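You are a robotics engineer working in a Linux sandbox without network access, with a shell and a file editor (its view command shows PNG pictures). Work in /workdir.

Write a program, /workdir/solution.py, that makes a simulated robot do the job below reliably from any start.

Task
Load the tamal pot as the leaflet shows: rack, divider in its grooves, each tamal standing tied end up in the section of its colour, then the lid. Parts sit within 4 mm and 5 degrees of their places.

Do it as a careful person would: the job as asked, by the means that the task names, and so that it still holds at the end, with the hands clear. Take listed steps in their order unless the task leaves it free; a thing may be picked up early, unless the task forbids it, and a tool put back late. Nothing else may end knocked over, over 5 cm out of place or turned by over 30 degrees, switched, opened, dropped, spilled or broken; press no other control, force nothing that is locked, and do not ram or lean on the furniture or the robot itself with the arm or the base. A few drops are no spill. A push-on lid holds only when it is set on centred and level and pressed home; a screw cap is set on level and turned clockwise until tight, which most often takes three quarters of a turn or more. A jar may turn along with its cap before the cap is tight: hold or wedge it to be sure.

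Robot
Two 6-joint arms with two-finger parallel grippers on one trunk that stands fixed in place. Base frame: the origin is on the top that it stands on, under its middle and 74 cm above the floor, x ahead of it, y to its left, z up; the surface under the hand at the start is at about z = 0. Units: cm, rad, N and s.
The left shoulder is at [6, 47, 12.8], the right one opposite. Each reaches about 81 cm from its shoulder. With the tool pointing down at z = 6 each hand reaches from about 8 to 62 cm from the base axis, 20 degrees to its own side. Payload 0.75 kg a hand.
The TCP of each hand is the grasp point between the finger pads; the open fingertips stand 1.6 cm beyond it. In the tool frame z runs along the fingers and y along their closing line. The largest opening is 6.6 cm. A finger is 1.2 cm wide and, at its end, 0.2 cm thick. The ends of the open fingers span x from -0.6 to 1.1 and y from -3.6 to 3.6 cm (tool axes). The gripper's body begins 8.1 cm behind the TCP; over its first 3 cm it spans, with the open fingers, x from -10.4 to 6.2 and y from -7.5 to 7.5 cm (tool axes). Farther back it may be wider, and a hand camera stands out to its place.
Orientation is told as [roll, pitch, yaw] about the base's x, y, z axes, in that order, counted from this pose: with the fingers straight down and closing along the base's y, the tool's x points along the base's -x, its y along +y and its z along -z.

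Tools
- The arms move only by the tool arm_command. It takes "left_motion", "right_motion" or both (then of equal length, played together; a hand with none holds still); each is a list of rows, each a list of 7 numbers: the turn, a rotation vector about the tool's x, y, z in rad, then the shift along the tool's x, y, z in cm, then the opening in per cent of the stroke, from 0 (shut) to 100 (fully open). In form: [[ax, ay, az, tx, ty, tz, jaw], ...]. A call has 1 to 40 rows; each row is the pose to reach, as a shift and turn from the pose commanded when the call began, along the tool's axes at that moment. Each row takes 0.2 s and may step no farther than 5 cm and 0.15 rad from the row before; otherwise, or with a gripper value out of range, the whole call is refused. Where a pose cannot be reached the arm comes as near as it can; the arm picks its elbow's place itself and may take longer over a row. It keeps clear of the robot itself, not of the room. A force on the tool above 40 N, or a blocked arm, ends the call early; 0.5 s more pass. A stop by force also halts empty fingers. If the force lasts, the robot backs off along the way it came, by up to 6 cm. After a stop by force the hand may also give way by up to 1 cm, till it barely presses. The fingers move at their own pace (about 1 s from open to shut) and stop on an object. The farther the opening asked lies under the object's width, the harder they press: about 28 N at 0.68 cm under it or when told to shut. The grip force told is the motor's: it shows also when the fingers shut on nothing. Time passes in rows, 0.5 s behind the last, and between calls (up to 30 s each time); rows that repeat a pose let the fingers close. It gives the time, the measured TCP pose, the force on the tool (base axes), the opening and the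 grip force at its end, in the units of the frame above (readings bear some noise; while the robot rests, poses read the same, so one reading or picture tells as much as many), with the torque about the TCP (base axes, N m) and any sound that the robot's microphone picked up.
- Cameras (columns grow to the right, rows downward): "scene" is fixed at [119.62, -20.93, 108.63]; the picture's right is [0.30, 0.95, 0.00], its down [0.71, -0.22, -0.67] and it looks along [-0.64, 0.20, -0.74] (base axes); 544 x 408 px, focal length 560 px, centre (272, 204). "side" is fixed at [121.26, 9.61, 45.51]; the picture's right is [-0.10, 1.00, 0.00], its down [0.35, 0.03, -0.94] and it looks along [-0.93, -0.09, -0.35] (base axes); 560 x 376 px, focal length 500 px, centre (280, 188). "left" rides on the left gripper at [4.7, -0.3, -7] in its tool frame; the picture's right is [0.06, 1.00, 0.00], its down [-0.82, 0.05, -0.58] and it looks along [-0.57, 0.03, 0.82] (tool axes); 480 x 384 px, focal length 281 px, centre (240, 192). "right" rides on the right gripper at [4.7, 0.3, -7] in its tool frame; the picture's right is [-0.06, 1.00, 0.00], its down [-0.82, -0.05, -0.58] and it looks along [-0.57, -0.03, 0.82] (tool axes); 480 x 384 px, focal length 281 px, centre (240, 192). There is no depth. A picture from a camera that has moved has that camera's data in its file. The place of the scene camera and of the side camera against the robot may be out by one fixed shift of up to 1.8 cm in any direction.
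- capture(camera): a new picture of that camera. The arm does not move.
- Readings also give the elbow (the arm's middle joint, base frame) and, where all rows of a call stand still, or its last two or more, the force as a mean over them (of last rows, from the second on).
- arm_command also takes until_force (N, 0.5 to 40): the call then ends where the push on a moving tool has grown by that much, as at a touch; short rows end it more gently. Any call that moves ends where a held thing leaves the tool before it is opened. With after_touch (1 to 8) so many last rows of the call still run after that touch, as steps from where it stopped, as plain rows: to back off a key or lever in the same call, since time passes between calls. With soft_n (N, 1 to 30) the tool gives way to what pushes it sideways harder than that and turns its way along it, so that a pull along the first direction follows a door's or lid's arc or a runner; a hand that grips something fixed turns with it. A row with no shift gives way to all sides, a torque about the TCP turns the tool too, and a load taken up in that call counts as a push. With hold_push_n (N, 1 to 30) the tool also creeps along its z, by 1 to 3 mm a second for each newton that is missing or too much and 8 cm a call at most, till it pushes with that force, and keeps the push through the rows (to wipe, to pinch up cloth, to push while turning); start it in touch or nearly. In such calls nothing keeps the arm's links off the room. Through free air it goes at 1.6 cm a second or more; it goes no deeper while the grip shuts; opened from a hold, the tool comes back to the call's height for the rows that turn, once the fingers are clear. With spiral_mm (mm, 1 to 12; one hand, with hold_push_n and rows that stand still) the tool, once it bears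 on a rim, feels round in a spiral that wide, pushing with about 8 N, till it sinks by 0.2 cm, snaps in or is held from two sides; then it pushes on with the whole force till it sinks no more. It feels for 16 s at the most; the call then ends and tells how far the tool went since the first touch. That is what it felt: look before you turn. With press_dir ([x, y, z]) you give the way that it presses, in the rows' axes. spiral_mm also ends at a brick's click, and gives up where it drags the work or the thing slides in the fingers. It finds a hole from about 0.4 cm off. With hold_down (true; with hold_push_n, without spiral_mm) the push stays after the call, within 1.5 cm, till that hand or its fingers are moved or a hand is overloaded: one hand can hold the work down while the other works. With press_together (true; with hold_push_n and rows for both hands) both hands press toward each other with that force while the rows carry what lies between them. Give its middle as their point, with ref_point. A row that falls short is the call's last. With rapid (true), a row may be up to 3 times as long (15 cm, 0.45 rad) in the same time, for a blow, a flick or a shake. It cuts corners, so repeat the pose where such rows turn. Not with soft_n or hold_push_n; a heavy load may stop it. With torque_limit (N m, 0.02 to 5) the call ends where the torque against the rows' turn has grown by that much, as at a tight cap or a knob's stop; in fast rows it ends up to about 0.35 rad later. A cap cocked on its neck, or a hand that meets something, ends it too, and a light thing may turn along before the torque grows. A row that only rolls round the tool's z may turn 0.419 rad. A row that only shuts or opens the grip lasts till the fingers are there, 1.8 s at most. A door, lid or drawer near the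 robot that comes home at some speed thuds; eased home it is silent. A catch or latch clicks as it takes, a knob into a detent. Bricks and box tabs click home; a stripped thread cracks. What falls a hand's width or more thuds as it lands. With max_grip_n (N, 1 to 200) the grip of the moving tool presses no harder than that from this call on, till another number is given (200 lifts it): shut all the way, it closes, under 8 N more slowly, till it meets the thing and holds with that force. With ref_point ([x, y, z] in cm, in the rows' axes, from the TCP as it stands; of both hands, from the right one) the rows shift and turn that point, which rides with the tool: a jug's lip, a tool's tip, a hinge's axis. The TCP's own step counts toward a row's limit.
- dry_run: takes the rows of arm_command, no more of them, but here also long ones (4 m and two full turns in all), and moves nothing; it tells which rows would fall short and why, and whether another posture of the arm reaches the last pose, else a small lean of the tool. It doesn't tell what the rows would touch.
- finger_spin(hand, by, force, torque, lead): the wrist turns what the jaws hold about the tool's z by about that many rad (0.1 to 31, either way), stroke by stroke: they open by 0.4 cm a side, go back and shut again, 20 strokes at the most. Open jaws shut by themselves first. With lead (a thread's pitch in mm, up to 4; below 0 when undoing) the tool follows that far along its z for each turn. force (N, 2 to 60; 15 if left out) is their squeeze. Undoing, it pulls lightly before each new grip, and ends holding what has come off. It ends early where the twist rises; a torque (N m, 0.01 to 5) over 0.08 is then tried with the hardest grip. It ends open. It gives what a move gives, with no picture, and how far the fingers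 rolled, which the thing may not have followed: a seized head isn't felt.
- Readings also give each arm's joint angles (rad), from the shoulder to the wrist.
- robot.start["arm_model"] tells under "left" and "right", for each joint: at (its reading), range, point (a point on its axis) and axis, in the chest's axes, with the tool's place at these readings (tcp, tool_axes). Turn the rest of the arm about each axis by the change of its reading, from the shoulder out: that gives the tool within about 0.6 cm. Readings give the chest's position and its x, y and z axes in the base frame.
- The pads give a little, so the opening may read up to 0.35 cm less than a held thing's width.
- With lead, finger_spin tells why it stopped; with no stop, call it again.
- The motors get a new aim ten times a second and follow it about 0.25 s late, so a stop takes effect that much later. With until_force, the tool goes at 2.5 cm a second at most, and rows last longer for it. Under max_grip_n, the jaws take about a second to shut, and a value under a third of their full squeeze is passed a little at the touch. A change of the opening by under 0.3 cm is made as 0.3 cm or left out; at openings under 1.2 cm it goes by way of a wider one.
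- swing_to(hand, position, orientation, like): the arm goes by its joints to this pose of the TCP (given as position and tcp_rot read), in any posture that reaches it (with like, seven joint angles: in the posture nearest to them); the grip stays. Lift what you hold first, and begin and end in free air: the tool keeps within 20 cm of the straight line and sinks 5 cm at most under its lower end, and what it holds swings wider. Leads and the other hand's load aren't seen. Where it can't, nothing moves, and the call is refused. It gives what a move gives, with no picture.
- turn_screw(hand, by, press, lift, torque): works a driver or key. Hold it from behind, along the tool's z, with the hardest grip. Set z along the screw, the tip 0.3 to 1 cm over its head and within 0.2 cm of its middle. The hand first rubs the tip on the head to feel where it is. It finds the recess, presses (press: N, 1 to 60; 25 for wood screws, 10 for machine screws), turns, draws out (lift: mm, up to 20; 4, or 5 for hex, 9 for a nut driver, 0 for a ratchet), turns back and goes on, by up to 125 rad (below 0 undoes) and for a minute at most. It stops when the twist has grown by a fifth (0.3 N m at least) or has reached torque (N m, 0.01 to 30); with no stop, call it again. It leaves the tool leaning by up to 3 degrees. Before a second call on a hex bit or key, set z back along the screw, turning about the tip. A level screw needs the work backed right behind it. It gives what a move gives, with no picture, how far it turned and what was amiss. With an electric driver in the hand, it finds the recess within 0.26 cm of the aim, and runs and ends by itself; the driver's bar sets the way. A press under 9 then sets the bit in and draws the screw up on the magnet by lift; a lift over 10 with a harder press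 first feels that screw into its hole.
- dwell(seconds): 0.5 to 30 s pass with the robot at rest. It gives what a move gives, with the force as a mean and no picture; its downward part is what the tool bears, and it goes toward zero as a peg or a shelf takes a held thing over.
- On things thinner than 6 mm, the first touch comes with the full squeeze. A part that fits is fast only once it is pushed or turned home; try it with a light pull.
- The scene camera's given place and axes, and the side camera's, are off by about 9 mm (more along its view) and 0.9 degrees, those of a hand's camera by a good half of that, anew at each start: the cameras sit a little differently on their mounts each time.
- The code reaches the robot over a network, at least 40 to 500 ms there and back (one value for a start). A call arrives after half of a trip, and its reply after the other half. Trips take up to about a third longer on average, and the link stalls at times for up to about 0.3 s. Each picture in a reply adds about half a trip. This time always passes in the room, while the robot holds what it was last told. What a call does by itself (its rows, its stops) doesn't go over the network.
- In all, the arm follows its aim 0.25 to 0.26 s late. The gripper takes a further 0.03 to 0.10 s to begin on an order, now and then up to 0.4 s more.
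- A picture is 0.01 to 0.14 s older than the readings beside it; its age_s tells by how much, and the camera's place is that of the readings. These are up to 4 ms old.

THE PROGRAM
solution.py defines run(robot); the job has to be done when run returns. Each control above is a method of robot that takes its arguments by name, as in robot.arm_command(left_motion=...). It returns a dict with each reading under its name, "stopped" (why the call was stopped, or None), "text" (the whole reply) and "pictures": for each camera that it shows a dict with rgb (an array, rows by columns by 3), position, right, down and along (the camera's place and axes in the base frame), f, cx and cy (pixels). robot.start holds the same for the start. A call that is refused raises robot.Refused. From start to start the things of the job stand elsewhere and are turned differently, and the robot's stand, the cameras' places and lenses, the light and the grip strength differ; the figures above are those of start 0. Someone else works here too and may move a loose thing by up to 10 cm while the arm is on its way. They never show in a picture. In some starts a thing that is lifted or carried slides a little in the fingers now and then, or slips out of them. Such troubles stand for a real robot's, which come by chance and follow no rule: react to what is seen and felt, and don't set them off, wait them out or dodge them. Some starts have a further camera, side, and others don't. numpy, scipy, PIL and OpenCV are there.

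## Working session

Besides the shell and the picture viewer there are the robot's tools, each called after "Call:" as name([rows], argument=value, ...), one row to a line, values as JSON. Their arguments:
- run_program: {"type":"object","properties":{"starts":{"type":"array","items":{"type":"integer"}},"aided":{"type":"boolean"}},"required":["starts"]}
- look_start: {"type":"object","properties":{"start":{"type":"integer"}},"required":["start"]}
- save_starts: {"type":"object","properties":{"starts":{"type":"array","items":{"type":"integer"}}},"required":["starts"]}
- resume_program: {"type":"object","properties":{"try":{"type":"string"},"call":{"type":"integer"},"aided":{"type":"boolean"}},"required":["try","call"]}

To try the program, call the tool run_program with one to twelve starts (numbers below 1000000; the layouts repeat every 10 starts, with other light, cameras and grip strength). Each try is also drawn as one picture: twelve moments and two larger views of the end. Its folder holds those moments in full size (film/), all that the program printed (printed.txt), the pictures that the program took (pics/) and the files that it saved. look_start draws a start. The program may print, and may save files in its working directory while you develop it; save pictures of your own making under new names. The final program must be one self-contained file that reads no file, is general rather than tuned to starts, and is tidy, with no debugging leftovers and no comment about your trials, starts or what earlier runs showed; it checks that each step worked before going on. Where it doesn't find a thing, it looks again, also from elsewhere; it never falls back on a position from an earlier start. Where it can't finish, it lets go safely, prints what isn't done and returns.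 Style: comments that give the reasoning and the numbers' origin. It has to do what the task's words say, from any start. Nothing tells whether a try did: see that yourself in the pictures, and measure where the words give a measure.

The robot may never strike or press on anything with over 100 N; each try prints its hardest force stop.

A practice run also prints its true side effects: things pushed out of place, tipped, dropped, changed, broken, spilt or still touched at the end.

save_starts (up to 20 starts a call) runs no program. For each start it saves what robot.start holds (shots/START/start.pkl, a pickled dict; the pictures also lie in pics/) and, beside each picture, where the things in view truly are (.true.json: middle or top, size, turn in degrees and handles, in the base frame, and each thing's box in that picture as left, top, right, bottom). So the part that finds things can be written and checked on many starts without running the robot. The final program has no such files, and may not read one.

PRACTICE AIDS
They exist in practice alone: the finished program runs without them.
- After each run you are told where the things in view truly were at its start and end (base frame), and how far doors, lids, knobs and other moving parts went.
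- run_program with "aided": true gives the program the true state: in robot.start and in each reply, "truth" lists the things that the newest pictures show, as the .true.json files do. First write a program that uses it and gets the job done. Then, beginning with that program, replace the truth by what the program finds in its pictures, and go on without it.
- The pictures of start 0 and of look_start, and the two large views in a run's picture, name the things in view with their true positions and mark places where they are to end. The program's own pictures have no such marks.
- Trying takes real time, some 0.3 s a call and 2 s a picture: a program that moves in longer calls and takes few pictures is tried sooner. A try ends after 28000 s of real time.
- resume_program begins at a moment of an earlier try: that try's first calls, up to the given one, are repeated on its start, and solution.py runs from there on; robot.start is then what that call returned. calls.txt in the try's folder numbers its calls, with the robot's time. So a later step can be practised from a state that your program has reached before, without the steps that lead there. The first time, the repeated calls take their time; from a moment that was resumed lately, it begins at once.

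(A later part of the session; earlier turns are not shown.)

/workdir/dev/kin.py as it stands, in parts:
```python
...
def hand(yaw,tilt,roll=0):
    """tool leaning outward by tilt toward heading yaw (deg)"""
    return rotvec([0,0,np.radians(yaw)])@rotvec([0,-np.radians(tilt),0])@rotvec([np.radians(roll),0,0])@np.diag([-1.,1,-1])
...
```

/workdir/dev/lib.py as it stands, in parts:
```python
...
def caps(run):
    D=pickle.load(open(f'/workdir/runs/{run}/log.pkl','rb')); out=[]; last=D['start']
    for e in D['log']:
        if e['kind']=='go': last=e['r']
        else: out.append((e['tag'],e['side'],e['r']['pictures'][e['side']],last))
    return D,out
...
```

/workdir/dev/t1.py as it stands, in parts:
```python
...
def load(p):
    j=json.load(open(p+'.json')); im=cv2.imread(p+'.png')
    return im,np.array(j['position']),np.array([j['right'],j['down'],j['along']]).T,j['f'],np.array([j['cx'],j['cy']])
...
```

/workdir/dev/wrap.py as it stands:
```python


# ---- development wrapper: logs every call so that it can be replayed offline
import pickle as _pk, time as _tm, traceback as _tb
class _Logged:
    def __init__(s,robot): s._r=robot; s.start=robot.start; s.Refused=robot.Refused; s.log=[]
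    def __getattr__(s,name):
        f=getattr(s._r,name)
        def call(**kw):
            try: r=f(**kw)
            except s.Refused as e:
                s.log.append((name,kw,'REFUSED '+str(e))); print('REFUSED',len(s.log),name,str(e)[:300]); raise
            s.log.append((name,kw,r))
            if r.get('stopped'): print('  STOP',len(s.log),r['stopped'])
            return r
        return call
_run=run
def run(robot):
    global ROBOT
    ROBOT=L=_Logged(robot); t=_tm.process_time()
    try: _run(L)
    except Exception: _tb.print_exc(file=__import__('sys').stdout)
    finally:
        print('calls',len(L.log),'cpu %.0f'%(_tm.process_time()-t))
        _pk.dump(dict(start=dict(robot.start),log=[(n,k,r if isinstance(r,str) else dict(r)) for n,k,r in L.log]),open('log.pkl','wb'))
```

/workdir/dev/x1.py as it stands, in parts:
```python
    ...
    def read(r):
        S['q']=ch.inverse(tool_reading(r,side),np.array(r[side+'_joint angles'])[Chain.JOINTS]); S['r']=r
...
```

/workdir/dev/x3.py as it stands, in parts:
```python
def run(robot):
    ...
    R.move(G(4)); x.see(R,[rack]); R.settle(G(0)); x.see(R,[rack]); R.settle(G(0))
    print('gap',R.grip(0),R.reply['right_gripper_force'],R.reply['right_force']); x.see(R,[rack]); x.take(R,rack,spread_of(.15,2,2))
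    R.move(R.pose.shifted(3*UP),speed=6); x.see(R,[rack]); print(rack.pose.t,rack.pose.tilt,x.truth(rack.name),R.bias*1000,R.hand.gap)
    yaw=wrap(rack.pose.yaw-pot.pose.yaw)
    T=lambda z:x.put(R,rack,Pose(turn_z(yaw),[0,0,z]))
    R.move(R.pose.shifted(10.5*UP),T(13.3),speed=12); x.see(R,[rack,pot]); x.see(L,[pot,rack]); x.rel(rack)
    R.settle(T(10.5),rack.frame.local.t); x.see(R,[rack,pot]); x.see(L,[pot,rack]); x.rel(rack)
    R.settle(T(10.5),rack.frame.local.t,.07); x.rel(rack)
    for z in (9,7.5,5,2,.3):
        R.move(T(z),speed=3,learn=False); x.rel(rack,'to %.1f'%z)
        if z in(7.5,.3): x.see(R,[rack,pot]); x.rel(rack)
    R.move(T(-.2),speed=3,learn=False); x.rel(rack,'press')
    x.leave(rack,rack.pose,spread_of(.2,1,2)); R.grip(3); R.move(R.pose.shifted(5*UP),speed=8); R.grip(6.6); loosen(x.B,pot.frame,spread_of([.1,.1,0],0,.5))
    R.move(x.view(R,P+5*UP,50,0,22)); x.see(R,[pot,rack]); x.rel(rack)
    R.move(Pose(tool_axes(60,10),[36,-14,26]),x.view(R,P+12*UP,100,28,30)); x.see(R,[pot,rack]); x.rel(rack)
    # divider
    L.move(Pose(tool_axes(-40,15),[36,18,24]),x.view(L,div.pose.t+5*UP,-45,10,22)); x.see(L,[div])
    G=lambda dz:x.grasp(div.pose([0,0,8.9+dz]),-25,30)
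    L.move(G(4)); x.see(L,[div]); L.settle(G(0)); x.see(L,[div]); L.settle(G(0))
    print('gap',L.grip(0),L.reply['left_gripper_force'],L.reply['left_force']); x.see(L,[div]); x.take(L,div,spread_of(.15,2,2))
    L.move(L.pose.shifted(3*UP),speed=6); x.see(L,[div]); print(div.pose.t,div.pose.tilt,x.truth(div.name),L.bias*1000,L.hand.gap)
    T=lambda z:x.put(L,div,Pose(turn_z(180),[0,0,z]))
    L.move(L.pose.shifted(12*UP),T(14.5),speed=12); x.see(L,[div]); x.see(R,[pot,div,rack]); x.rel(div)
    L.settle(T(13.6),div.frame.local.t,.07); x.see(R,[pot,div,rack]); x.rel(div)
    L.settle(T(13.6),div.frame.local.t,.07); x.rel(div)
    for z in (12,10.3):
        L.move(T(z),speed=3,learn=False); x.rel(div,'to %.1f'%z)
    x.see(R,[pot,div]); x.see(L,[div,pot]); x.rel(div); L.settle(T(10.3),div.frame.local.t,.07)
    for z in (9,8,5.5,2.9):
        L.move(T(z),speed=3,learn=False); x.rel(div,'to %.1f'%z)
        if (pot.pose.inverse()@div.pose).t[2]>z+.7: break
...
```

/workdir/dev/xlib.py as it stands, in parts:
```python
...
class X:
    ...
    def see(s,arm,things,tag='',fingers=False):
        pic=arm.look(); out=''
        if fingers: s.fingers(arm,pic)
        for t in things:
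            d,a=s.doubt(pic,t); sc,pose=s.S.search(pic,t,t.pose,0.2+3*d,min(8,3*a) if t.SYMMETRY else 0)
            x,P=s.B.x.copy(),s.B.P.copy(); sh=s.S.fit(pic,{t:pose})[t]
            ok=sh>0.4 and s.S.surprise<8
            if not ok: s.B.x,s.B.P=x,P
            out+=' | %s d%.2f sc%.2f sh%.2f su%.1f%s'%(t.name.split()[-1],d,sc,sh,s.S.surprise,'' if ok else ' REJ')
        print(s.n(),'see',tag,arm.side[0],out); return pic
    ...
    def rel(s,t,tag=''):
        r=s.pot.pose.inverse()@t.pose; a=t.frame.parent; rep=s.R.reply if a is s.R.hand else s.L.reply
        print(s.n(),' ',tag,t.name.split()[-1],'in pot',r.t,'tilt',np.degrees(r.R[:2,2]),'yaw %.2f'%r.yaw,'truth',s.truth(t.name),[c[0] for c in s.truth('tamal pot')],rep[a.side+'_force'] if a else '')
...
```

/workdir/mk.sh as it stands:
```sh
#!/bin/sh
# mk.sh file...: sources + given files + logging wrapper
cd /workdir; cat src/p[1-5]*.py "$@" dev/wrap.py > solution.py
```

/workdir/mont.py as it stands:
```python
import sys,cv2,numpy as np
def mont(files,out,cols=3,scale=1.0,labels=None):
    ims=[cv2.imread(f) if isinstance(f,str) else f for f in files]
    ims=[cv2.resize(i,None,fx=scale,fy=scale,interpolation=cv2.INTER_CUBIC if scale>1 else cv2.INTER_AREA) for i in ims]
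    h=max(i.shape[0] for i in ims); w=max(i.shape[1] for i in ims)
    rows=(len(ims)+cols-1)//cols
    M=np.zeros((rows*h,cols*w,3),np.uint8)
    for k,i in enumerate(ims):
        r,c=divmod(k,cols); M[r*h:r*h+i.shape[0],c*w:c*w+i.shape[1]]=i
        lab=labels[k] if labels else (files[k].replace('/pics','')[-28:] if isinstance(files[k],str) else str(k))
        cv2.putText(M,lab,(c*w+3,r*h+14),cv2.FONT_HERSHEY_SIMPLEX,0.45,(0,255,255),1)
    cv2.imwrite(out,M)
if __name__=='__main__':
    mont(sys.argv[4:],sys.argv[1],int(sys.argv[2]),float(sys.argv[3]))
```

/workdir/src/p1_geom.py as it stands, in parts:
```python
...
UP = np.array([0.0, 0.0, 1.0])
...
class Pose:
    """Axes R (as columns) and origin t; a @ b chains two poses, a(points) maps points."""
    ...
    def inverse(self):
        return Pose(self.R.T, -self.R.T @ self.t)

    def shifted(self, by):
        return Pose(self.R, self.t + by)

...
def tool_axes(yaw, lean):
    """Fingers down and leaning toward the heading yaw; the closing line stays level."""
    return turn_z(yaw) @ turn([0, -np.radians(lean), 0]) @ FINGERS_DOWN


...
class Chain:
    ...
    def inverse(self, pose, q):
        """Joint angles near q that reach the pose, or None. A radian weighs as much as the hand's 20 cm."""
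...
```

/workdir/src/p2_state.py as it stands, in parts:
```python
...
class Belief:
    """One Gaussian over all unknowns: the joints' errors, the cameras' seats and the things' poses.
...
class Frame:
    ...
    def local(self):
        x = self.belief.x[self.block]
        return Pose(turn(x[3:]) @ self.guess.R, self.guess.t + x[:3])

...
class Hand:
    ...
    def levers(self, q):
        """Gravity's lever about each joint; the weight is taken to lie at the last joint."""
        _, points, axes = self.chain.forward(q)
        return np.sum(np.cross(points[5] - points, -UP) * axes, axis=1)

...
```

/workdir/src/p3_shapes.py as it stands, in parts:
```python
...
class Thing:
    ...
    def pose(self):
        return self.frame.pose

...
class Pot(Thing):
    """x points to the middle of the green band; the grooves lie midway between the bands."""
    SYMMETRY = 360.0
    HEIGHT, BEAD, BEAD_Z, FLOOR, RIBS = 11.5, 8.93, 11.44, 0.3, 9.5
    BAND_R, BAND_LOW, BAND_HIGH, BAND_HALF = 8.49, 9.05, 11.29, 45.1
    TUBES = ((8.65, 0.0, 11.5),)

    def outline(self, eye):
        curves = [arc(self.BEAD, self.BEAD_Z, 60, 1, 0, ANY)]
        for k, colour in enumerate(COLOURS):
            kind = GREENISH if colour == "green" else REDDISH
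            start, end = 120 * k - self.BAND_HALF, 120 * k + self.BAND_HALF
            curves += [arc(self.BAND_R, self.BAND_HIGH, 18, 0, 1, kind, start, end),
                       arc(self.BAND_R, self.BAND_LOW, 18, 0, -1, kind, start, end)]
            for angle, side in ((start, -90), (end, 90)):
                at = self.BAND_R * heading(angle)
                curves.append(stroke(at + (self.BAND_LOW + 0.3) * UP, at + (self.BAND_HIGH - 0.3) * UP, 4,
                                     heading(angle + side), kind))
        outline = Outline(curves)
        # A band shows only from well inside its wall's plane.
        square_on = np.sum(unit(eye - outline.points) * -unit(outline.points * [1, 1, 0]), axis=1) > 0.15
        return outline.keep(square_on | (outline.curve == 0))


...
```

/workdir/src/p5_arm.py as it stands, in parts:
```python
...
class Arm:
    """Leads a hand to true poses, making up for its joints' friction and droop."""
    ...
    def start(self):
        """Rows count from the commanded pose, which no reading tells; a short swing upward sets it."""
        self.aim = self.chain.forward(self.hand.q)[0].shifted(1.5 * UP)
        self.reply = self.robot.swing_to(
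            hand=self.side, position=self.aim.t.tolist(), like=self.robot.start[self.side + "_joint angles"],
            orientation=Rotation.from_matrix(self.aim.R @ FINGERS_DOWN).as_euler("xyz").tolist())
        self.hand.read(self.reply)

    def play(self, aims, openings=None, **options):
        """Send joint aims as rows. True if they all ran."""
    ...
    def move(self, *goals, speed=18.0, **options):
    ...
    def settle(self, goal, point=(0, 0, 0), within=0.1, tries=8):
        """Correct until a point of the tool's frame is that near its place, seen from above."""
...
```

View /workdir/tmp/m.png

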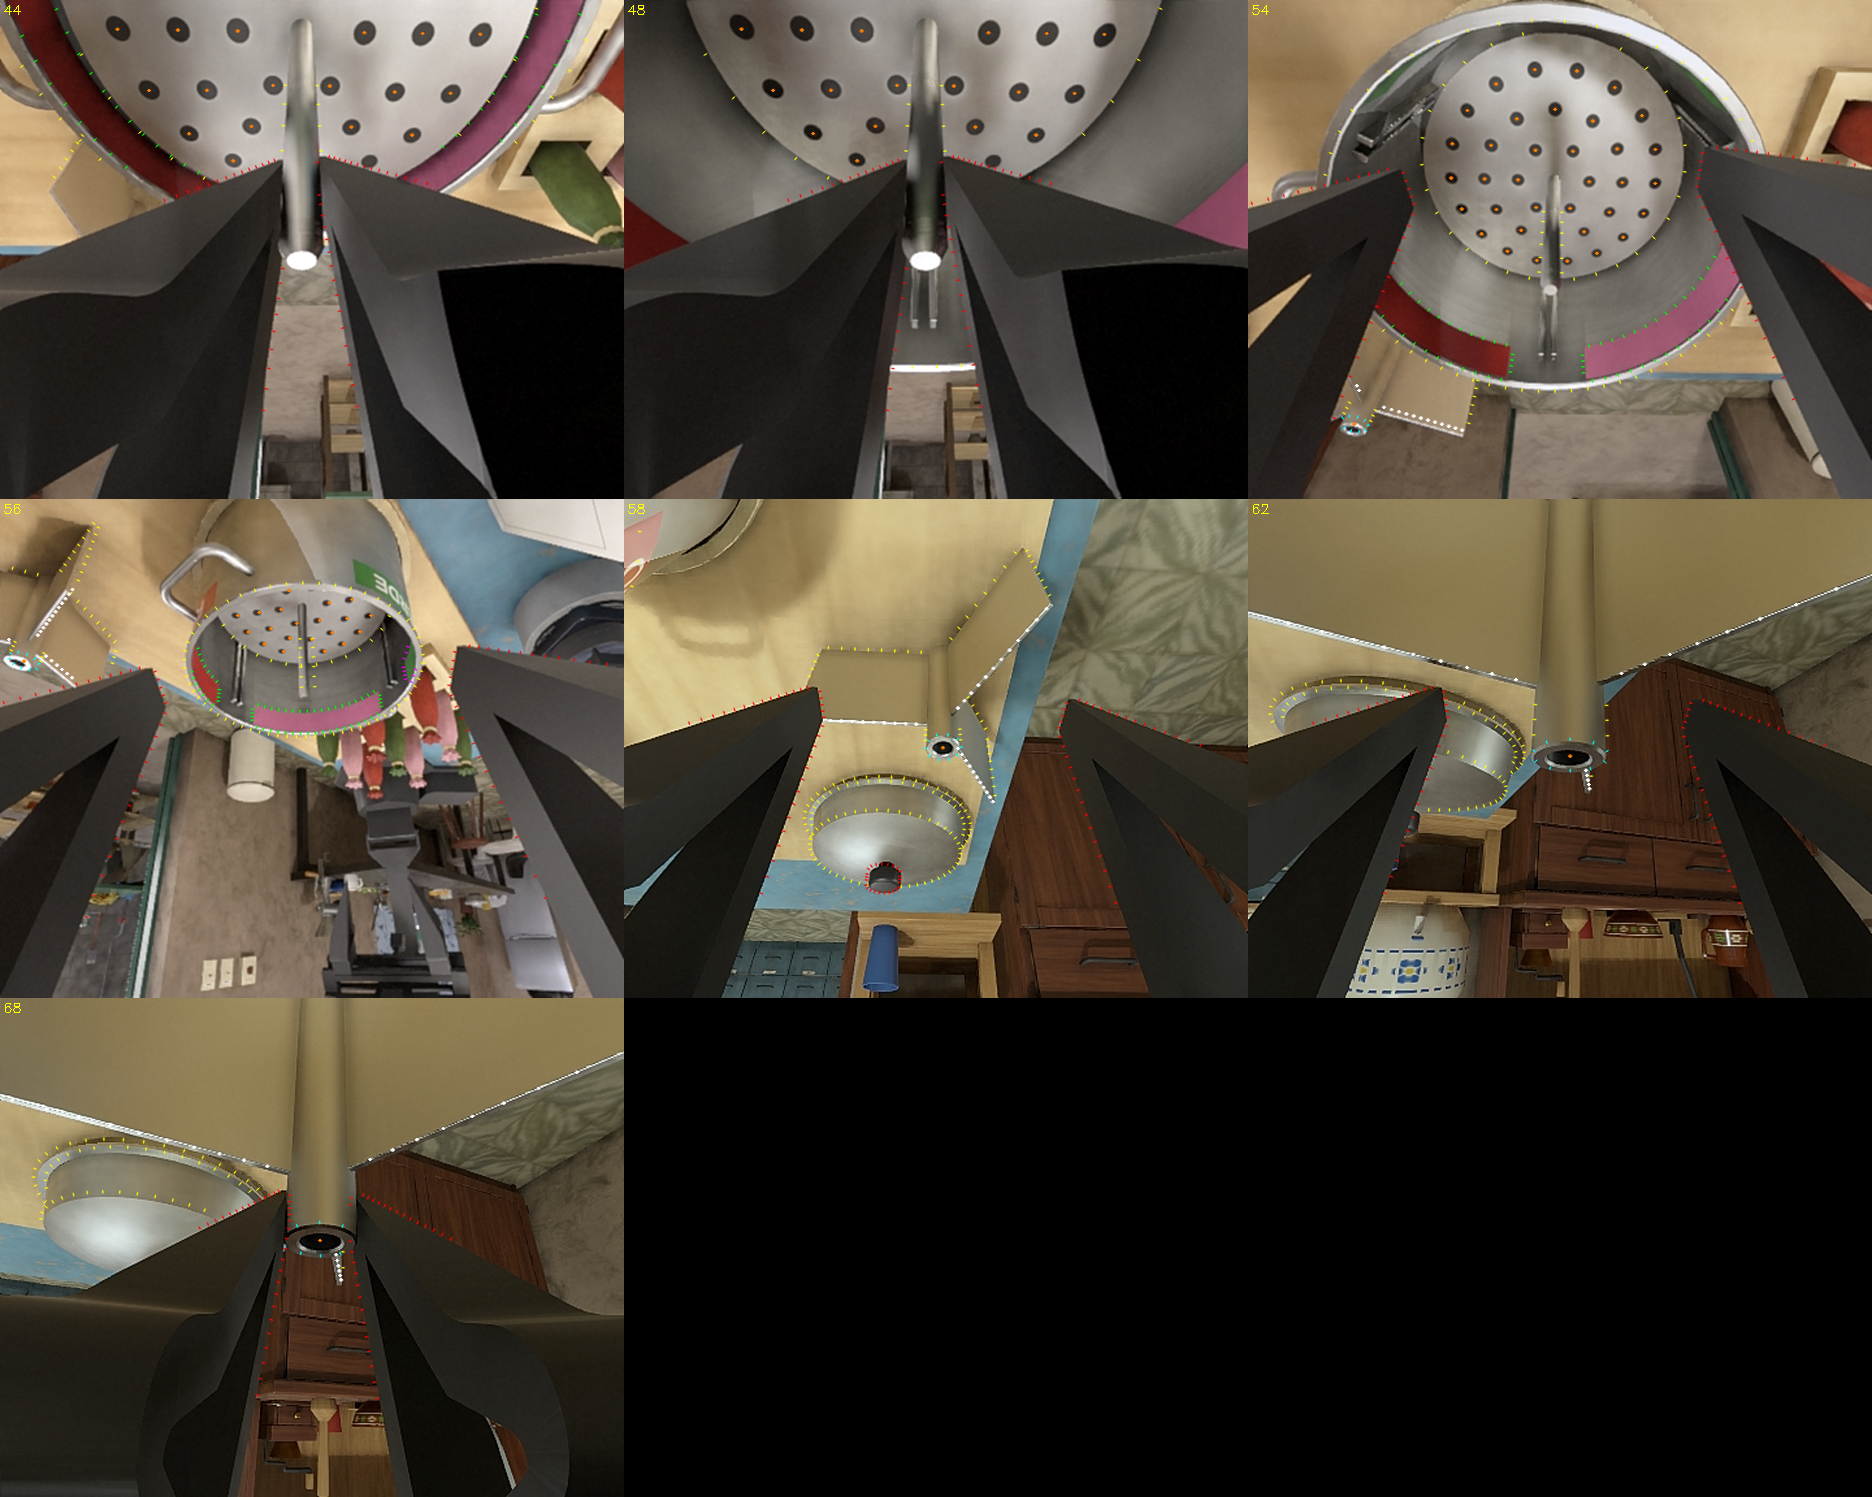

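```bash
cd /workdir && python3 - <<'E'
p='dev/xlib.py'; s=open(p).read()
s=s.replace("ok=sh>0.4 and s.S.surprise<8","ok=sh>0.45 and sc>0.3 and s.S.surprise<8")
open(p,'w').write(s)
p='dev/x3.py'; s=open(p).read()
s=s.replace("""    for z in (9,7.5,5,2,.3):""","""    for z in (7.5,1.2):""").replace("""        if z in(7.5,.3): x.see(R,[rack,pot]); x.rel(rack)
    R.move(T(-.2),speed=3,learn=False); x.rel(rack,'press')""","""    R.settle(T(.9),rack.frame.local.t,.08); R.move(T(.45),speed=3); x.rel(rack,'down')""")
s=s.replace("L.move(L.pose.shifted(12*UP),T(14.5),speed=12)","L.move(L.pose.shifted([-6,9,11.5]),T(14.5),speed=12)")
open(p,'w').write(s)
E
sed -i 's/11.44, 0.3, 9.5/11.44, 0.4, 9.5/' src/p3_shapes.py; ./mk.sh dev/xlib.py dev/x3.py
```

```text
(no output)
```

Call:
run_program(starts=[5], aided=true)

```text
start 5: the program ran to its end; ended at 164 s after 98 calls; force stops 0; side effects: ts divider is still touched; picture: runs/010_start5/film.png
truly, at the start (base frame, cm): steaming rack middle [42.8, -18.0, 7.5], turned 135.0 degrees; pot divider middle [50.2, 3.2, 5.8], turned -165.0 degrees; green tamal middle [13.4, 19.1, 6.4], turned 135.0 degrees; green tamal middle [22.6, 19.8, 6.4], turned 135.0 degrees; green tamal middle [4.2, 18.4, 6.4], turned 135.0 degrees; red tamal middle [14.1, 28.3, 6.4], turned 135.0 degrees; red tamal middle [12.7, 9.9, 6.4], turned 135.0 degrees; red tamal middle [17.7, 14.8, 6.4], turned 135.0 degrees; pink tamal middle [18.4, 24.0, 6.4], turned 135.0 degrees; pink tamal middle [9.2, 23.3, 6.4], turned 135.0 degrees; pink tamal middle [8.5, 14.1, 6.4], turned 135.0 degrees; domed lid middle [62.8, -16.8, 5.0], turned 135.0 degrees; tamal pot middle [27.9, -1.1, 7.0], turned 135.0 degrees; tamal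 work board middle [36.4, -0.4, 1.5], turned 135.0 degrees; leaflet middle [21.4, -27.7, 13.3], turned 140.0 degrees
truly, at the end (base frame, cm): steaming rack middle [27.6, -0.9, 7.9], turned 135.0 degrees; pot divider middle [28.9, 0.7, 16.4], turned 151.0 degrees; green tamal middle [13.4, 19.1, 6.4], turned 135.0 degrees; green tamal middle [22.6, 19.8, 6.4], turned 135.0 degrees; green tamal middle [4.2, 18.4, 6.4], turned 135.0 degrees; red tamal middle [14.1, 28.3, 6.4], turned 135.0 degrees; red tamal middle [12.7, 9.9, 6.4], turned 135.0 degrees; red tamal middle [17.7, 14.8, 6.4], turned 135.0 degrees; pink tamal middle [18.4, 24.0, 6.4], turned 135.0 degrees; pink tamal middle [9.2, 23.3, 6.4], turned 135.0 degrees; pink tamal middle [8.5, 14.1, 6.4], turned 135.0 degrees; domed lid middle [62.8, -16.8, 5.0], turned 135.0 degrees; tamal pot middle [27.9, -1.1, 7.0], turned 135.0 degrees; tamal work board middle [36.4, -0.4, 1.5], turned 135.0 degrees; leaflet middle [21.4, -27.7, 13.3], turned 140.0 degrees
3 -0.16  0.37] tilt [-0.14 -0.07] yaw -90.69 truth [([27.8, -1.0, 7.9], 134.0, 0)] [[27.9, -1.1, 7.0]] 
57 see  r  | pot d0.43 sc0.75 sh0.93 su1.4 | rack d0.06 sc0.73 sh0.90 su2.3
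57    rack in pot [-0.05 -0.15  0.35] tilt [-0.01 -0.1 ] yaw -90.73 truth [([27.8, -1.0, 7.9], 134.0, 0)] [[27.9, -1.1, 7.0]] 
59 see  l  | divider d0.43 sc0.61 sh0.83 su1.3
61 see  l  | divider d0.23 sc0.52 sh0.70 su1.4
67 see  l  | divider d0.13 sc0.54 sh0.74 su1.2
gap 1.71 24.6 [1.3, -0.2, 0.3]
70 see  l  | divider d0.07 sc0.45 sh0.61 su1.4
72 see  l  | divider d0.26 sc0.48 sh0.66 su0.5
[50.87  1.34  3.55] 0.8232942132218745 [([50.0, 3.4, 8.2], -165.0, 0)] [-0.11 -2.86 -4.18 -0.5   0.22 -2.1 ] 1.7
74 see  l  | divider d0.08 sc0.56 sh0.79 su1.4
75 see  r  | pot d0.05 sc0.73 sh0.90 su0.8 | divider d0.24 sc0.56 sh0.77 su2.0 | rack d0.05 sc0.73 sh0.90 su1.0
75    divider in pot [-0.07  0.21 14.74] tilt [-0.2  -0.42] yaw 179.59 truth [([29.5, 0.3, 20.6], 134.0, 1)] [[27.9, -1.1, 7.0]] [1.8, -2.3, 1.4]
78 see  r  | pot d0.04 sc0.72 sh0.91 su0.6 | divider d0.09 sc0.59 sh0.76 su1.6 | rack d0.04 sc0.73 sh0.88 su0.5
78    divider in pot [-0.06  0.1  13.61] tilt [-0.17 -0.01] yaw 179.95 truth [([29.4, 0.3, 19.4], 135.0, 1)] [[27.9, -1.1, 7.0]] [0.8, -1.6, -0.8]
83    divider in pot [ 0.    0.02 13.54] tilt [0.04 0.01] yaw -179.86 truth [([29.4, 0.3, 19.4], 135.0, 1)] [[27.9, -1.1, 7.0]] [1.6, -2.0, -0.8]
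84   to 12.0 divider in pot [ 0.14 -0.03 11.96] tilt [-0.19  0.1 ] yaw 179.85 truth [([29.4, 0.3, 19.4], 135.0, 1)] [[27.9, -1.1, 7.0]] [1.1, -1.5, -1.1]
85   to 10.3 divider in pot [ 0.18  0.35 10.89] tilt [-0.81 -0.79] yaw -179.91 truth [([29.4, 0.3, 19.4], 135.0, 1)] [[27.9, -1.1, 7.0]] [1.8, -2.0, 3.3]
86 see  r  | pot d0.03 sc0.69 sh0.93 su0.7 | divider d0.11 sc0.52 sh0.38 su2.8 REJ
87 see  l  | divider d0.06 sc0.24 sh0.11 su0.3 REJ | pot d0.15 sc0.43 sh0.65 su1.5
87    divider in pot [ 0.05  0.26 10.76] tilt [-0.63 -0.51] yaw -179.91 truth [([29.0, 0.7, 16.8], 141.0, 5)] [[27.9, -1.1, 7.0]] [1.8, -2.0, 3.3]
96   to 9.0 divider in pot [-0.13  0.69 10.29] tilt [-0.79 -1.84] yaw -179.36 truth [([29.0, 0.7, 16.8], 141.0, 5)] [[27.9, -1.1, 7.0]] [4.9, -2.0, 11.1]
97 see  r  | pot d0.03 sc0.67 sh0.86 su0.7 | divider d0.11 sc0.37 sh0.38 su1.9 REJ
98 see  l  | divider d0.06 sc0.21 sh0.13 su0.3 REJ | pot d0.13 sc0.38 sh0.52 su0.4
98    divider in pot [-0.18  0.79 10.3 ] tilt [-0.84 -1.93] yaw -179.28 truth [([28.9, 0.7, 16.4], 151.0, 7)] [[27.9, -1.1, 7.0]] [4.9, -2.0, 11.1]
calls 98 cpu 8
```

```bash
cd /workdir; RAW=1 SC=1.9 COLS=2 python3 dev/replay.py 010 78 86 87 97 > /dev/null
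```

```text
(no output)
```

View /workdir/tmp/m.png

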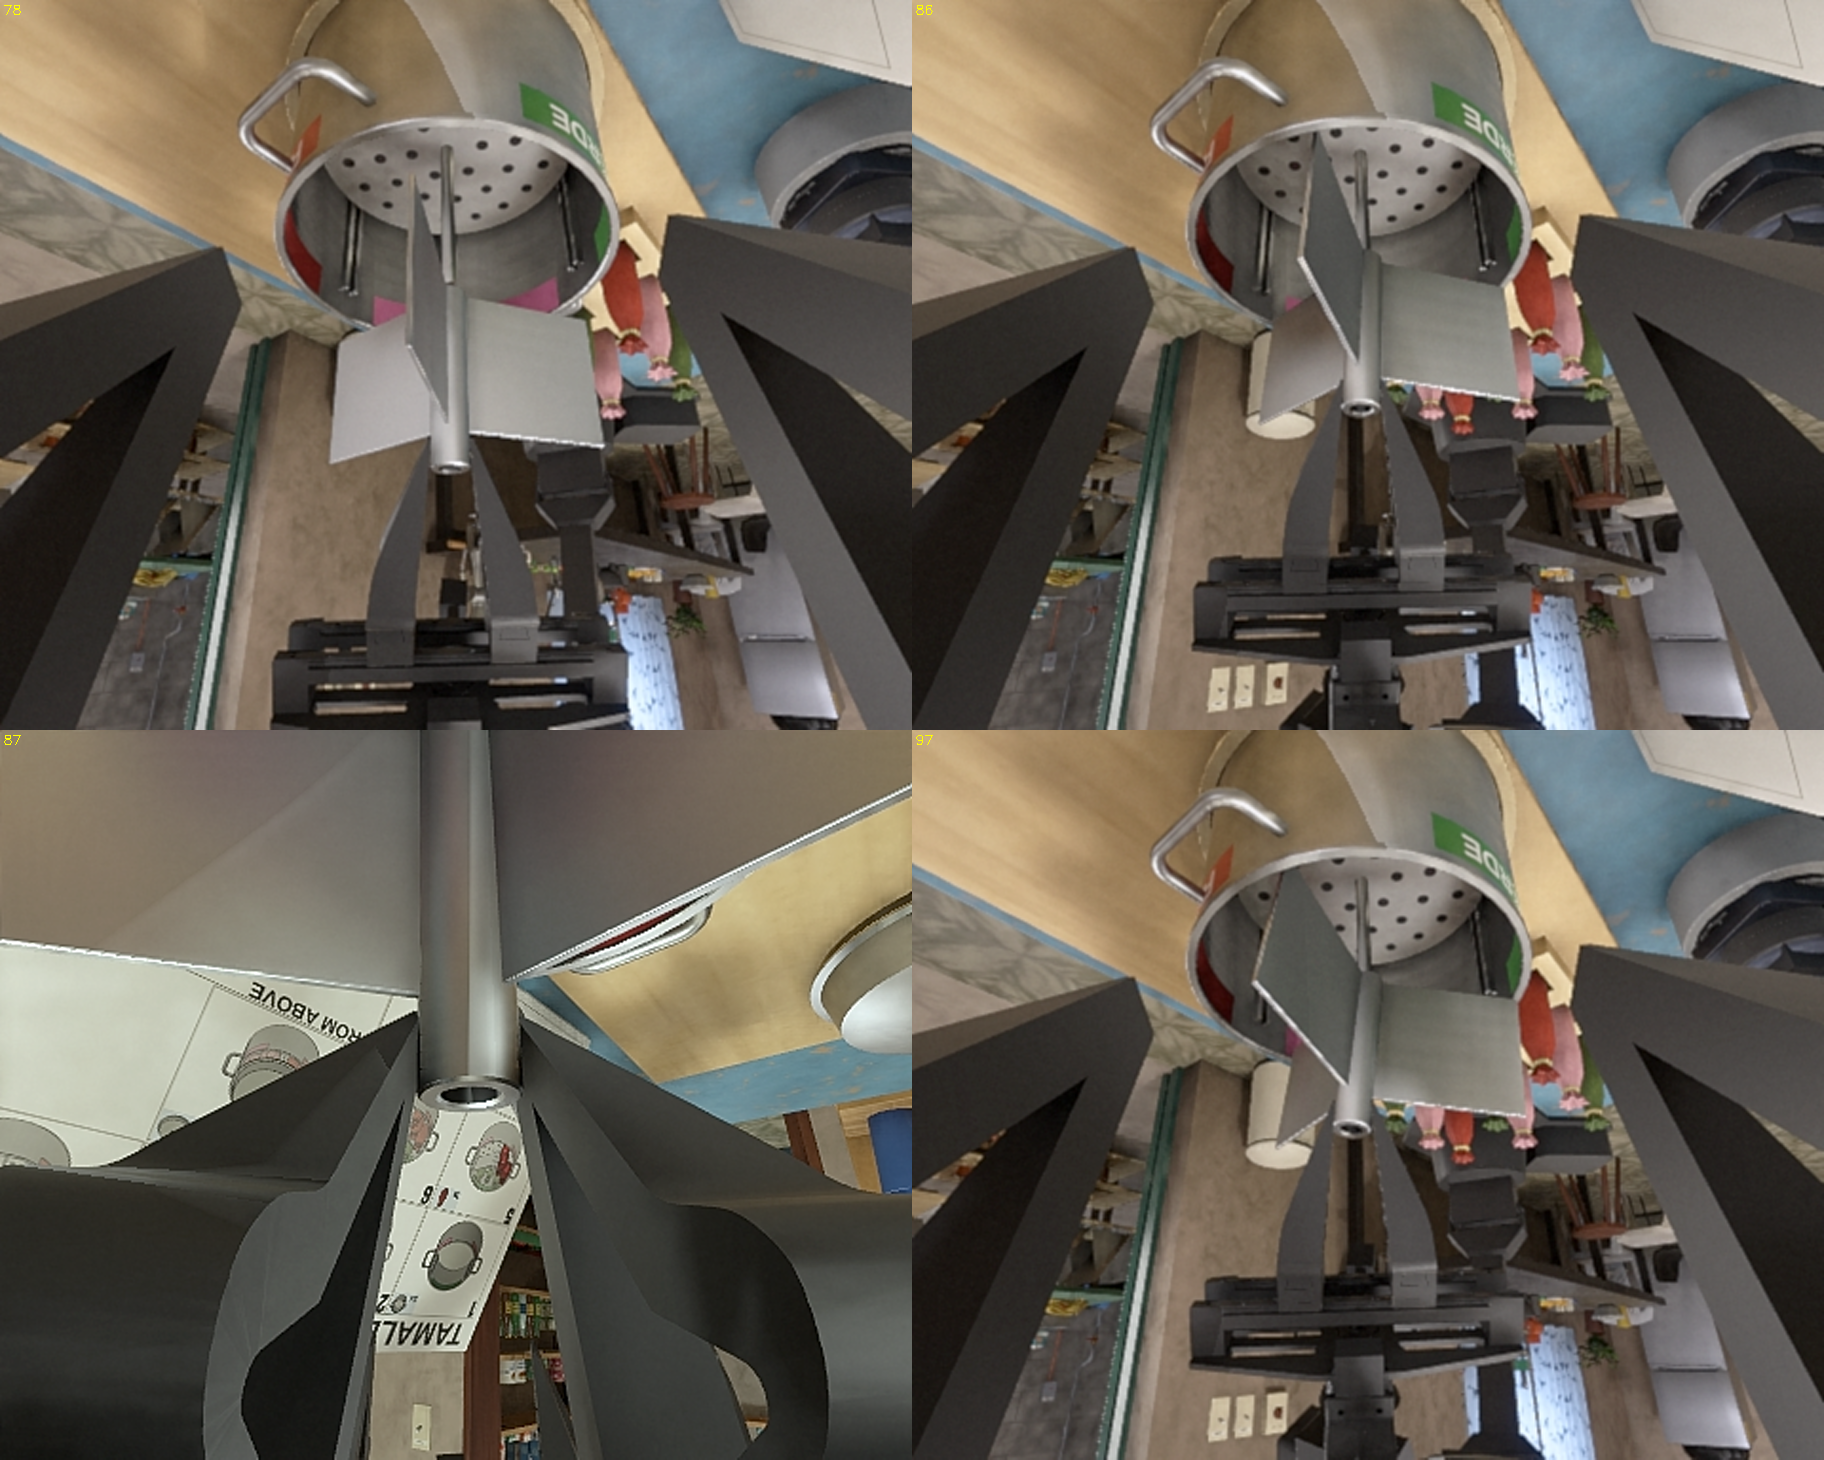

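```bash
cd /workdir && cat > dev/x2.py <<'E'

def run(robot):
    rng=np.random.default_rng(0); B=Belief()
    np.set_printoptions(precision=1,suppress=True,linewidth=200)
    A=Arm(robot,B,'left'); A.start(); G=Pose(tool_axes(-75,30),[30,10,24]); pt=G.inverse()(G.t-8.5*UP)
    A.move(G); A.move(G); A.move(G)
    def rest(q): return q+A.bias-A.DROOP*A.hand.levers(q)
    def rep(tag,f):
        q0=A.hand.q; p0=A.pose(pt); f(); print('%-12s'%tag,' '.join('%5.1f'%v for v in (A.hand.q-q0)*1000),'|',(A.pose(pt)-p0)*10)
    c=rest(A.hand.q)
    for i in range(4): rep('const',lambda:A.play([c]*3))
    for i in range(2): rep('const12',lambda:A.play([c]*12))
    for i in range(2): rep('dwell',lambda:A.hand.read(robot.dwell(seconds=2)))
    for j,d in [(1,8),(1,-8)]*3+[(4,3),(4,-3)]*3+[(3,3),(3,-3)]*3+[(0,2),(0,-2)]*3:
        e=np.eye(6)[j]; c=c+e*d/1000
        rep('j%d %d'%(j,d),lambda:A.play([c+e*np.sign(d)*A.FRICTION]*3+[c]))
    for k in range(2):
        for i in range(8):
            c=c+np.eye(6)[4]*(1-2*k)/1000; rep('ramp',lambda:A.play([c]))
E
./mk.sh dev/x2.py
```

```text
(no output)
```

Call:
run_program(starts=[5], aided=true)

```text
start 5: the program ran to its end; ended at 76 s after 52 calls; force stops 0; side effects: none; picture: runs/011_start5/film.png
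truly, at the start (base frame, cm): steaming rack middle [42.8, -18.0, 7.5], turned 135.0 degrees; pot divider middle [50.2, 3.2, 5.8], turned -165.0 degrees; green tamal middle [13.4, 19.1, 6.4], turned 135.0 degrees; green tamal middle [22.6, 19.8, 6.4], turned 135.0 degrees; green tamal middle [4.2, 18.4, 6.4], turned 135.0 degrees; red tamal middle [14.1, 28.3, 6.4], turned 135.0 degrees; red tamal middle [12.7, 9.9, 6.4], turned 135.0 degrees; red tamal middle [17.7, 14.8, 6.4], turned 135.0 degrees; pink tamal middle [18.4, 24.0, 6.4], turned 135.0 degrees; pink tamal middle [9.2, 23.3, 6.4], turned 135.0 degrees; pink tamal middle [8.5, 14.1, 6.4], turned 135.0 degrees; domed lid middle [62.8, -16.8, 5.0], turned 135.0 degrees; tamal pot middle [27.9, -1.1, 7.0], turned 135.0 degrees; tamal work board middle [36.4, -0.4, 1.5], turned 135.0 degrees; leaflet middle [21.4, -27.7, 13.3], turned 140.0 degrees
truly, at the end (base frame, cm): steaming rack middle [42.8, -18.0, 7.5], turned 135.0 degrees; pot divider middle [50.2, 3.2, 5.8], turned -165.0 degrees; green tamal middle [13.4, 19.1, 6.4], turned 135.0 degrees; green tamal middle [22.6, 19.8, 6.4], turned 135.0 degrees; green tamal middle [4.2, 18.4, 6.4], turned 135.0 degrees; red tamal middle [14.1, 28.3, 6.4], turned 135.0 degrees; red tamal middle [12.7, 9.9, 6.4], turned 135.0 degrees; red tamal middle [17.7, 14.8, 6.4], turned 135.0 degrees; pink tamal middle [18.4, 24.0, 6.4], turned 135.0 degrees; pink tamal middle [9.2, 23.3, 6.4], turned 135.0 degrees; pink tamal middle [8.5, 14.1, 6.4], turned 135.0 degrees; domed lid middle [62.8, -16.8, 5.0], turned 135.0 degrees; tamal pot middle [27.9, -1.1, 7.0], turned 135.0 degrees; tamal work board middle [36.4, -0.4, 1.5], turned 135.0 degrees; leaflet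 middle [21.4, -27.7, 13.3], turned 140.0 degrees
       -0.0  -6.7   1.7   0.4   0.8  -1.0 | [-0.6  0.6  2.2]
j1 8          -1.1   6.9   0.7   2.0  -1.3  -1.8 | [ 0.3 -0.3 -3.1]
j1 -8          0.8  -3.1  -2.0  -2.1  -2.3   2.7 | [ 0.7 -0.7  2.3]
j4 3          -0.6  -1.2   2.1   2.0   1.1  -1.7 | [-0.7  0.5 -0.3]
j4 -3          1.1  -0.3   1.0  -3.1   1.3   2.4 | [-0.3  0.7 -0.5]
j4 3          -1.3   0.6  -1.4   2.6   4.2  -2.3 | [-0.5  0.4  0. ]
j4 -3         -0.1  -0.7   0.4   1.6  -6.9  -0.9 | [ 0.9 -1.4  0.8]
j4 3           1.1  -0.5   3.6  -2.2   0.3   1.5 | [-0.7  0.9 -1.3]
j4 -3         -0.7  -0.3   0.4   1.9   1.9  -1.6 | [-0.5  0.3 -0.1]
j3 3           0.6   0.4  -1.8   3.7   1.9   1.5 | [-1.  -0.8  0.5]
j3 -3         -0.1  -0.3   0.0  -5.2  -0.8  -0.0 | [ 1.2  0.7 -0. ]
j3 3          -0.2  -0.5   0.3   0.6  -0.6  -0.4 | [ 0.  -0.1  0.2]
j3 -3         -0.5  -0.1   0.1   1.3  -1.7  -1.1 | [ 0.2 -0.4  0.2]
j3 3           0.0   0.0   0.0   0.0   0.0   0.0 | [0. 0. 0.]
j3 -3         -0.0  -0.0  -0.3  -0.0   0.3   0.1 | [ 0.  -0.   0.1]
j0 2           0.6   0.4  -0.4  -5.0   0.1  -1.3 | [ 0.9  0.6 -0.2]
j0 -2         -1.1  -0.5   0.3   6.3  -1.4  -1.5 | [-0.6 -0.9  0.5]
j0 2           0.1  -0.6   0.4   0.3   8.2  -3.5 | [-1.5  1.6 -0.6]
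j0 -2         -1.2   0.4  -1.4  -3.1  -3.6   2.5 | [ 1.8 -0.3  0.6]
j0 2           5.0  -0.4   1.1  -3.0  -1.0   5.7 | [-1.5 -0.7 -0.3]
j0 -2         -5.3  -0.3  -0.3   0.1   2.9   1.6 | [1.4 1.7 0. ]
ramp          -0.0   0.4  -0.8  -0.0   0.4   0.1 | [ 0.1 -0.1  0.1]
ramp           0.2  -0.2  -0.1  -0.2   0.2   0.3 | [-0.1  0.   0.1]
ramp          -0.1   0.2   0.1   1.6   2.6  -3.6 | [-0.6  0.3 -0.3]
ramp          -0.0  -0.0  -0.6  -0.1   0.6   0.2 | [-0.  -0.   0.2]
ramp           0.2   0.2  -0.6  -0.1   0.3   0.3 | [-0.  -0.1  0.1]
ramp           0.5  -0.3   0.3  -1.3  -0.6   1.1 | [ 0.1  0.  -0. ]
ramp          -0.1   0.3  -0.7   1.0   0.8  -2.3 | [-0.1 -0.1  0.1]
ramp          -0.2  -0.3   0.3   0.1   0.0  -0.2 | [-0.   0.1 -0. ]
ramp           0.0   0.0   0.0   0.0   0.0   0.0 | [0. 0. 0.]
ramp           0.2  -0.2   0.2  -0.1  -0.1   0.2 | [-0.1 -0.  -0. ]
ramp          -0.0  -0.0  -0.3  -0.0   0.3   0.1 | [ 0.  -0.   0.1]
ramp           0.0   0.0   0.0   0.0   0.0   0.0 | [0. 0. 0.]
ramp           0.9  -0.4   0.1  -0.5   0.1   1.0 | [-0.3 -0.1  0.1]
ramp          -0.0  -0.0  -0.3  -0.0   0.3   0.1 | [0.  0.  0.1]
ramp           0.3  -0.7   0.8  -0.1  -0.2   0.3 | [-0.2  0.1  0. ]
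ramp          -0.0   0.4  -0.8  -0.0   0.4   0.1 | [ 0.1 -0.1  0.1]
calls 52 cpu 0
```

```bash
cd /workdir; cat runs/011*/printed.txt
```

```text
const          0.0   0.0   0.0   0.0   0.0   0.0 | [0. 0. 0.]
const         -0.0   0.5  -0.5   0.0   0.1  -0.0 | [ 0.1 -0.1  0. ]
const         -0.0  -0.0  -0.3  -0.0   0.3   0.1 | [ 0.  -0.   0.1]
const          0.0   0.0   0.0   0.0   0.0   0.0 | [0. 0. 0.]
const12        0.0  -0.5   0.5  -0.0  -0.1   0.0 | [-0.1  0.1 -0. ]
const12        0.0   0.0   0.0   0.0   0.0   0.0 | [0. 0. 0.]
dwell          0.0  -0.0  -0.3  -0.0   0.3   0.1 | [0.  0.  0.1]
dwell          0.0   0.0   0.0   0.0   0.0   0.0 | [0. 0. 0.]
j1 8           1.1   4.6   1.4  -1.4   3.3   2.3 | [-1.   0.8 -2.9]
j1 -8          0.1  -1.2  -1.0   0.2  -3.3   0.3 | [ 0.7 -0.9  1.2]
j1 8           0.2   3.1  -0.6  -0.8  -0.7   0.1 | [ 0.4 -0.2 -1.1]
j1 -8         -0.0  -6.7   1.7   0.4   0.8  -1.0 | [-0.6  0.6  2.2]
j1 8          -1.1   6.9   0.7   2.0  -1.3  -1.8 | [ 0.3 -0.3 -3.1]
j1 -8          0.8  -3.1  -2.0  -2.1  -2.3   2.7 | [ 0.7 -0.7  2.3]
j4 3          -0.6  -1.2   2.1   2.0   1.1  -1.7 | [-0.7  0.5 -0.3]
j4 -3          1.1  -0.3   1.0  -3.1   1.3   2.4 | [-0.3  0.7 -0.5]
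j4 3          -1.3   0.6  -1.4   2.6   4.2  -2.3 | [-0.5  0.4  0. ]
j4 -3         -0.1  -0.7   0.4   1.6  -6.9  -0.9 | [ 0.9 -1.4  0.8]
j4 3           1.1  -0.5   3.6  -2.2   0.3   1.5 | [-0.7  0.9 -1.3]
j4 -3         -0.7  -0.3   0.4   1.9   1.9  -1.6 | [-0.5  0.3 -0.1]
j3 3           0.6   0.4  -1.8   3.7   1.9   1.5 | [-1.  -0.8  0.5]
j3 -3         -0.1  -0.3   0.0  -5.2  -0.8  -0.0 | [ 1.2  0.7 -0. ]
j3 3          -0.2  -0.5   0.3   0.6  -0.6  -0.4 | [ 0.  -0.1  0.2]
j3 -3         -0.5  -0.1   0.1   1.3  -1.7  -1.1 | [ 0.2 -0.4  0.2]
j3 3           0.0   0.0   0.0   0.0   0.0   0.0 | [0. 0. 0.]
j3 -3         -0.0  -0.0  -0.3  -0.0   0.3   0.1 | [ 0.  -0.   0.1]
j0 2           0.6   0.4  -0.4  -5.0   0.1  -1.3 | [ 0.9  0.6 -0.2]
j0 -2         -1.1  -0.5   0.3   6.3  -1.4  -1.5 | [-0.6 -0.9  0.5]
j0 2           0.1  -0.6   0.4   0.3   8.2  -3.5 | [-1.5  1.6 -0.6]
j0 -2         -1.2   0.4  -1.4  -3.1  -3.6   2.5 | [ 1.8 -0.3  0.6]
j0 2           5.0  -0.4   1.1  -3.0  -1.0   5.7 | [-1.5 -0.7 -0.3]
j0 -2         -5.3  -0.3  -0.3   0.1   2.9   1.6 | [1.4 1.7 0. ]
ramp          -0.0   0.4  -0.8  -0.0   0.4   0.1 | [ 0.1 -0.1  0.1]
ramp           0.2  -0.2  -0.1  -0.2   0.2   0.3 | [-0.1  0.   0.1]
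ramp          -0.1   0.2   0.1   1.6   2.6  -3.6 | [-0.6  0.3 -0.3]
ramp          -0.0  -0.0  -0.6  -0.1   0.6   0.2 | [-0.  -0.   0.2]
ramp           0.2   0.2  -0.6  -0.1   0.3   0.3 | [-0.  -0.1  0.1]
ramp           0.5  -0.3   0.3  -1.3  -0.6   1.1 | [ 0.1  0.  -0. ]
ramp          -0.1   0.3  -0.7   1.0   0.8  -2.3 | [-0.1 -0.1  0.1]
ramp          -0.2  -0.3   0.3   0.1   0.0  -0.2 | [-0.   0.1 -0. ]
ramp           0.0   0.0   0.0   0.0   0.0   0.0 | [0. 0. 0.]
ramp           0.2  -0.2   0.2  -0.1  -0.1   0.2 | [-0.1 -0.  -0. ]
ramp          -0.0  -0.0  -0.3  -0.0   0.3   0.1 | [ 0.  -0.   0.1]
ramp           0.0   0.0   0.0   0.0   0.0   0.0 | [0. 0. 0.]
ramp           0.9  -0.4   0.1  -0.5   0.1   1.0 | [-0.3 -0.1  0.1]
ramp          -0.0  -0.0  -0.3  -0.0   0.3   0.1 | [0.  0.  0.1]
ramp           0.3  -0.7   0.8  -0.1  -0.2   0.3 | [-0.2  0.1  0. ]
ramp          -0.0   0.4  -0.8  -0.0   0.4   0.1 | [ 0.1 -0.1  0.1]
calls 52 cpu 0
```

```bash
cd /workdir/dev && cat > v1.py <<'E'
from lib import *
ims=[];labs=[]
D=pickle.load(open('../runs/009_start5/log.pkl','rb'))
def g(D,n): return list(D['log'][n-1][2]['pictures'].values())[0]['rgb'][...,::-1]
def add(im,x,y,l,r=45): 
    ims.append((np.clip((im[max(0,y-r):y+r,max(0,x-r):x+r]/255.)**0.7,0,1)*255).astype(np.uint8)); labs.append(l)
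add(g(D,48),232,245,'48'); add(g(D,54),100,105,'54a'); add(g(D,12),335,110,'12a');add(g(D,12),160,65,'12b')
_,C=caps('004_start4')
for tag,side,data,last in C:
    if tag=='pot5': im=data['rgb'][...,::-1]; add(im,45,65,'pot5a'); add(im,195,280,'pot5b'); add(im,385,135,'pot5c')
add(g(D,68),260,190,'68'); add(g(D,62),250,195,'62')
mont(ims,'../tmp/m.png',3,6.5,labs)
E
python3 v1.py; head -c 900 ../runs/011*/calls.txt
```

```text
1 0.9 s swing_to
2 6.2 s arm_command
3 7.7 s arm_command
4 9.2 s arm_command
5 10.5 s arm_command
6 11.8 s arm_command
7 13.1 s arm_command
8 14.3 s arm_command
9 17.4 s arm_command
10 20.5 s arm_command
11 23.2 s dwell
12 25.8 s dwell
13 27.4 s arm_command
14 28.9 s arm_command
15 30.4 s arm_command
16 31.9 s arm_command
17 33.4 s arm_command
18 34.9 s arm_command
19 36.4 s arm_command
20 37.9 s arm_command
21 39.3 s arm_command
22 40.8 s arm_command
23 42.3 s arm_command
24 43.8 s arm_command
25 45.2 s arm_command
26 46.7 s arm_command
27 48.2 s arm_command
28 49.7 s arm_command
29 51.2 s arm_command
30 52.6 s arm_command
31 54.1 s arm_command
32 55.7 s arm_command
33 57.3 s arm_command
34 58.8 s arm_command
35 60.3 s arm_command
36 61.8 s arm_command
37 62.7 s arm_command
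38 63.5 s arm_command
39 64.5 s arm_command
40 65.4 s arm_command
41 66.3 s arm_command
42 67.2 s arm_command
43 6
```

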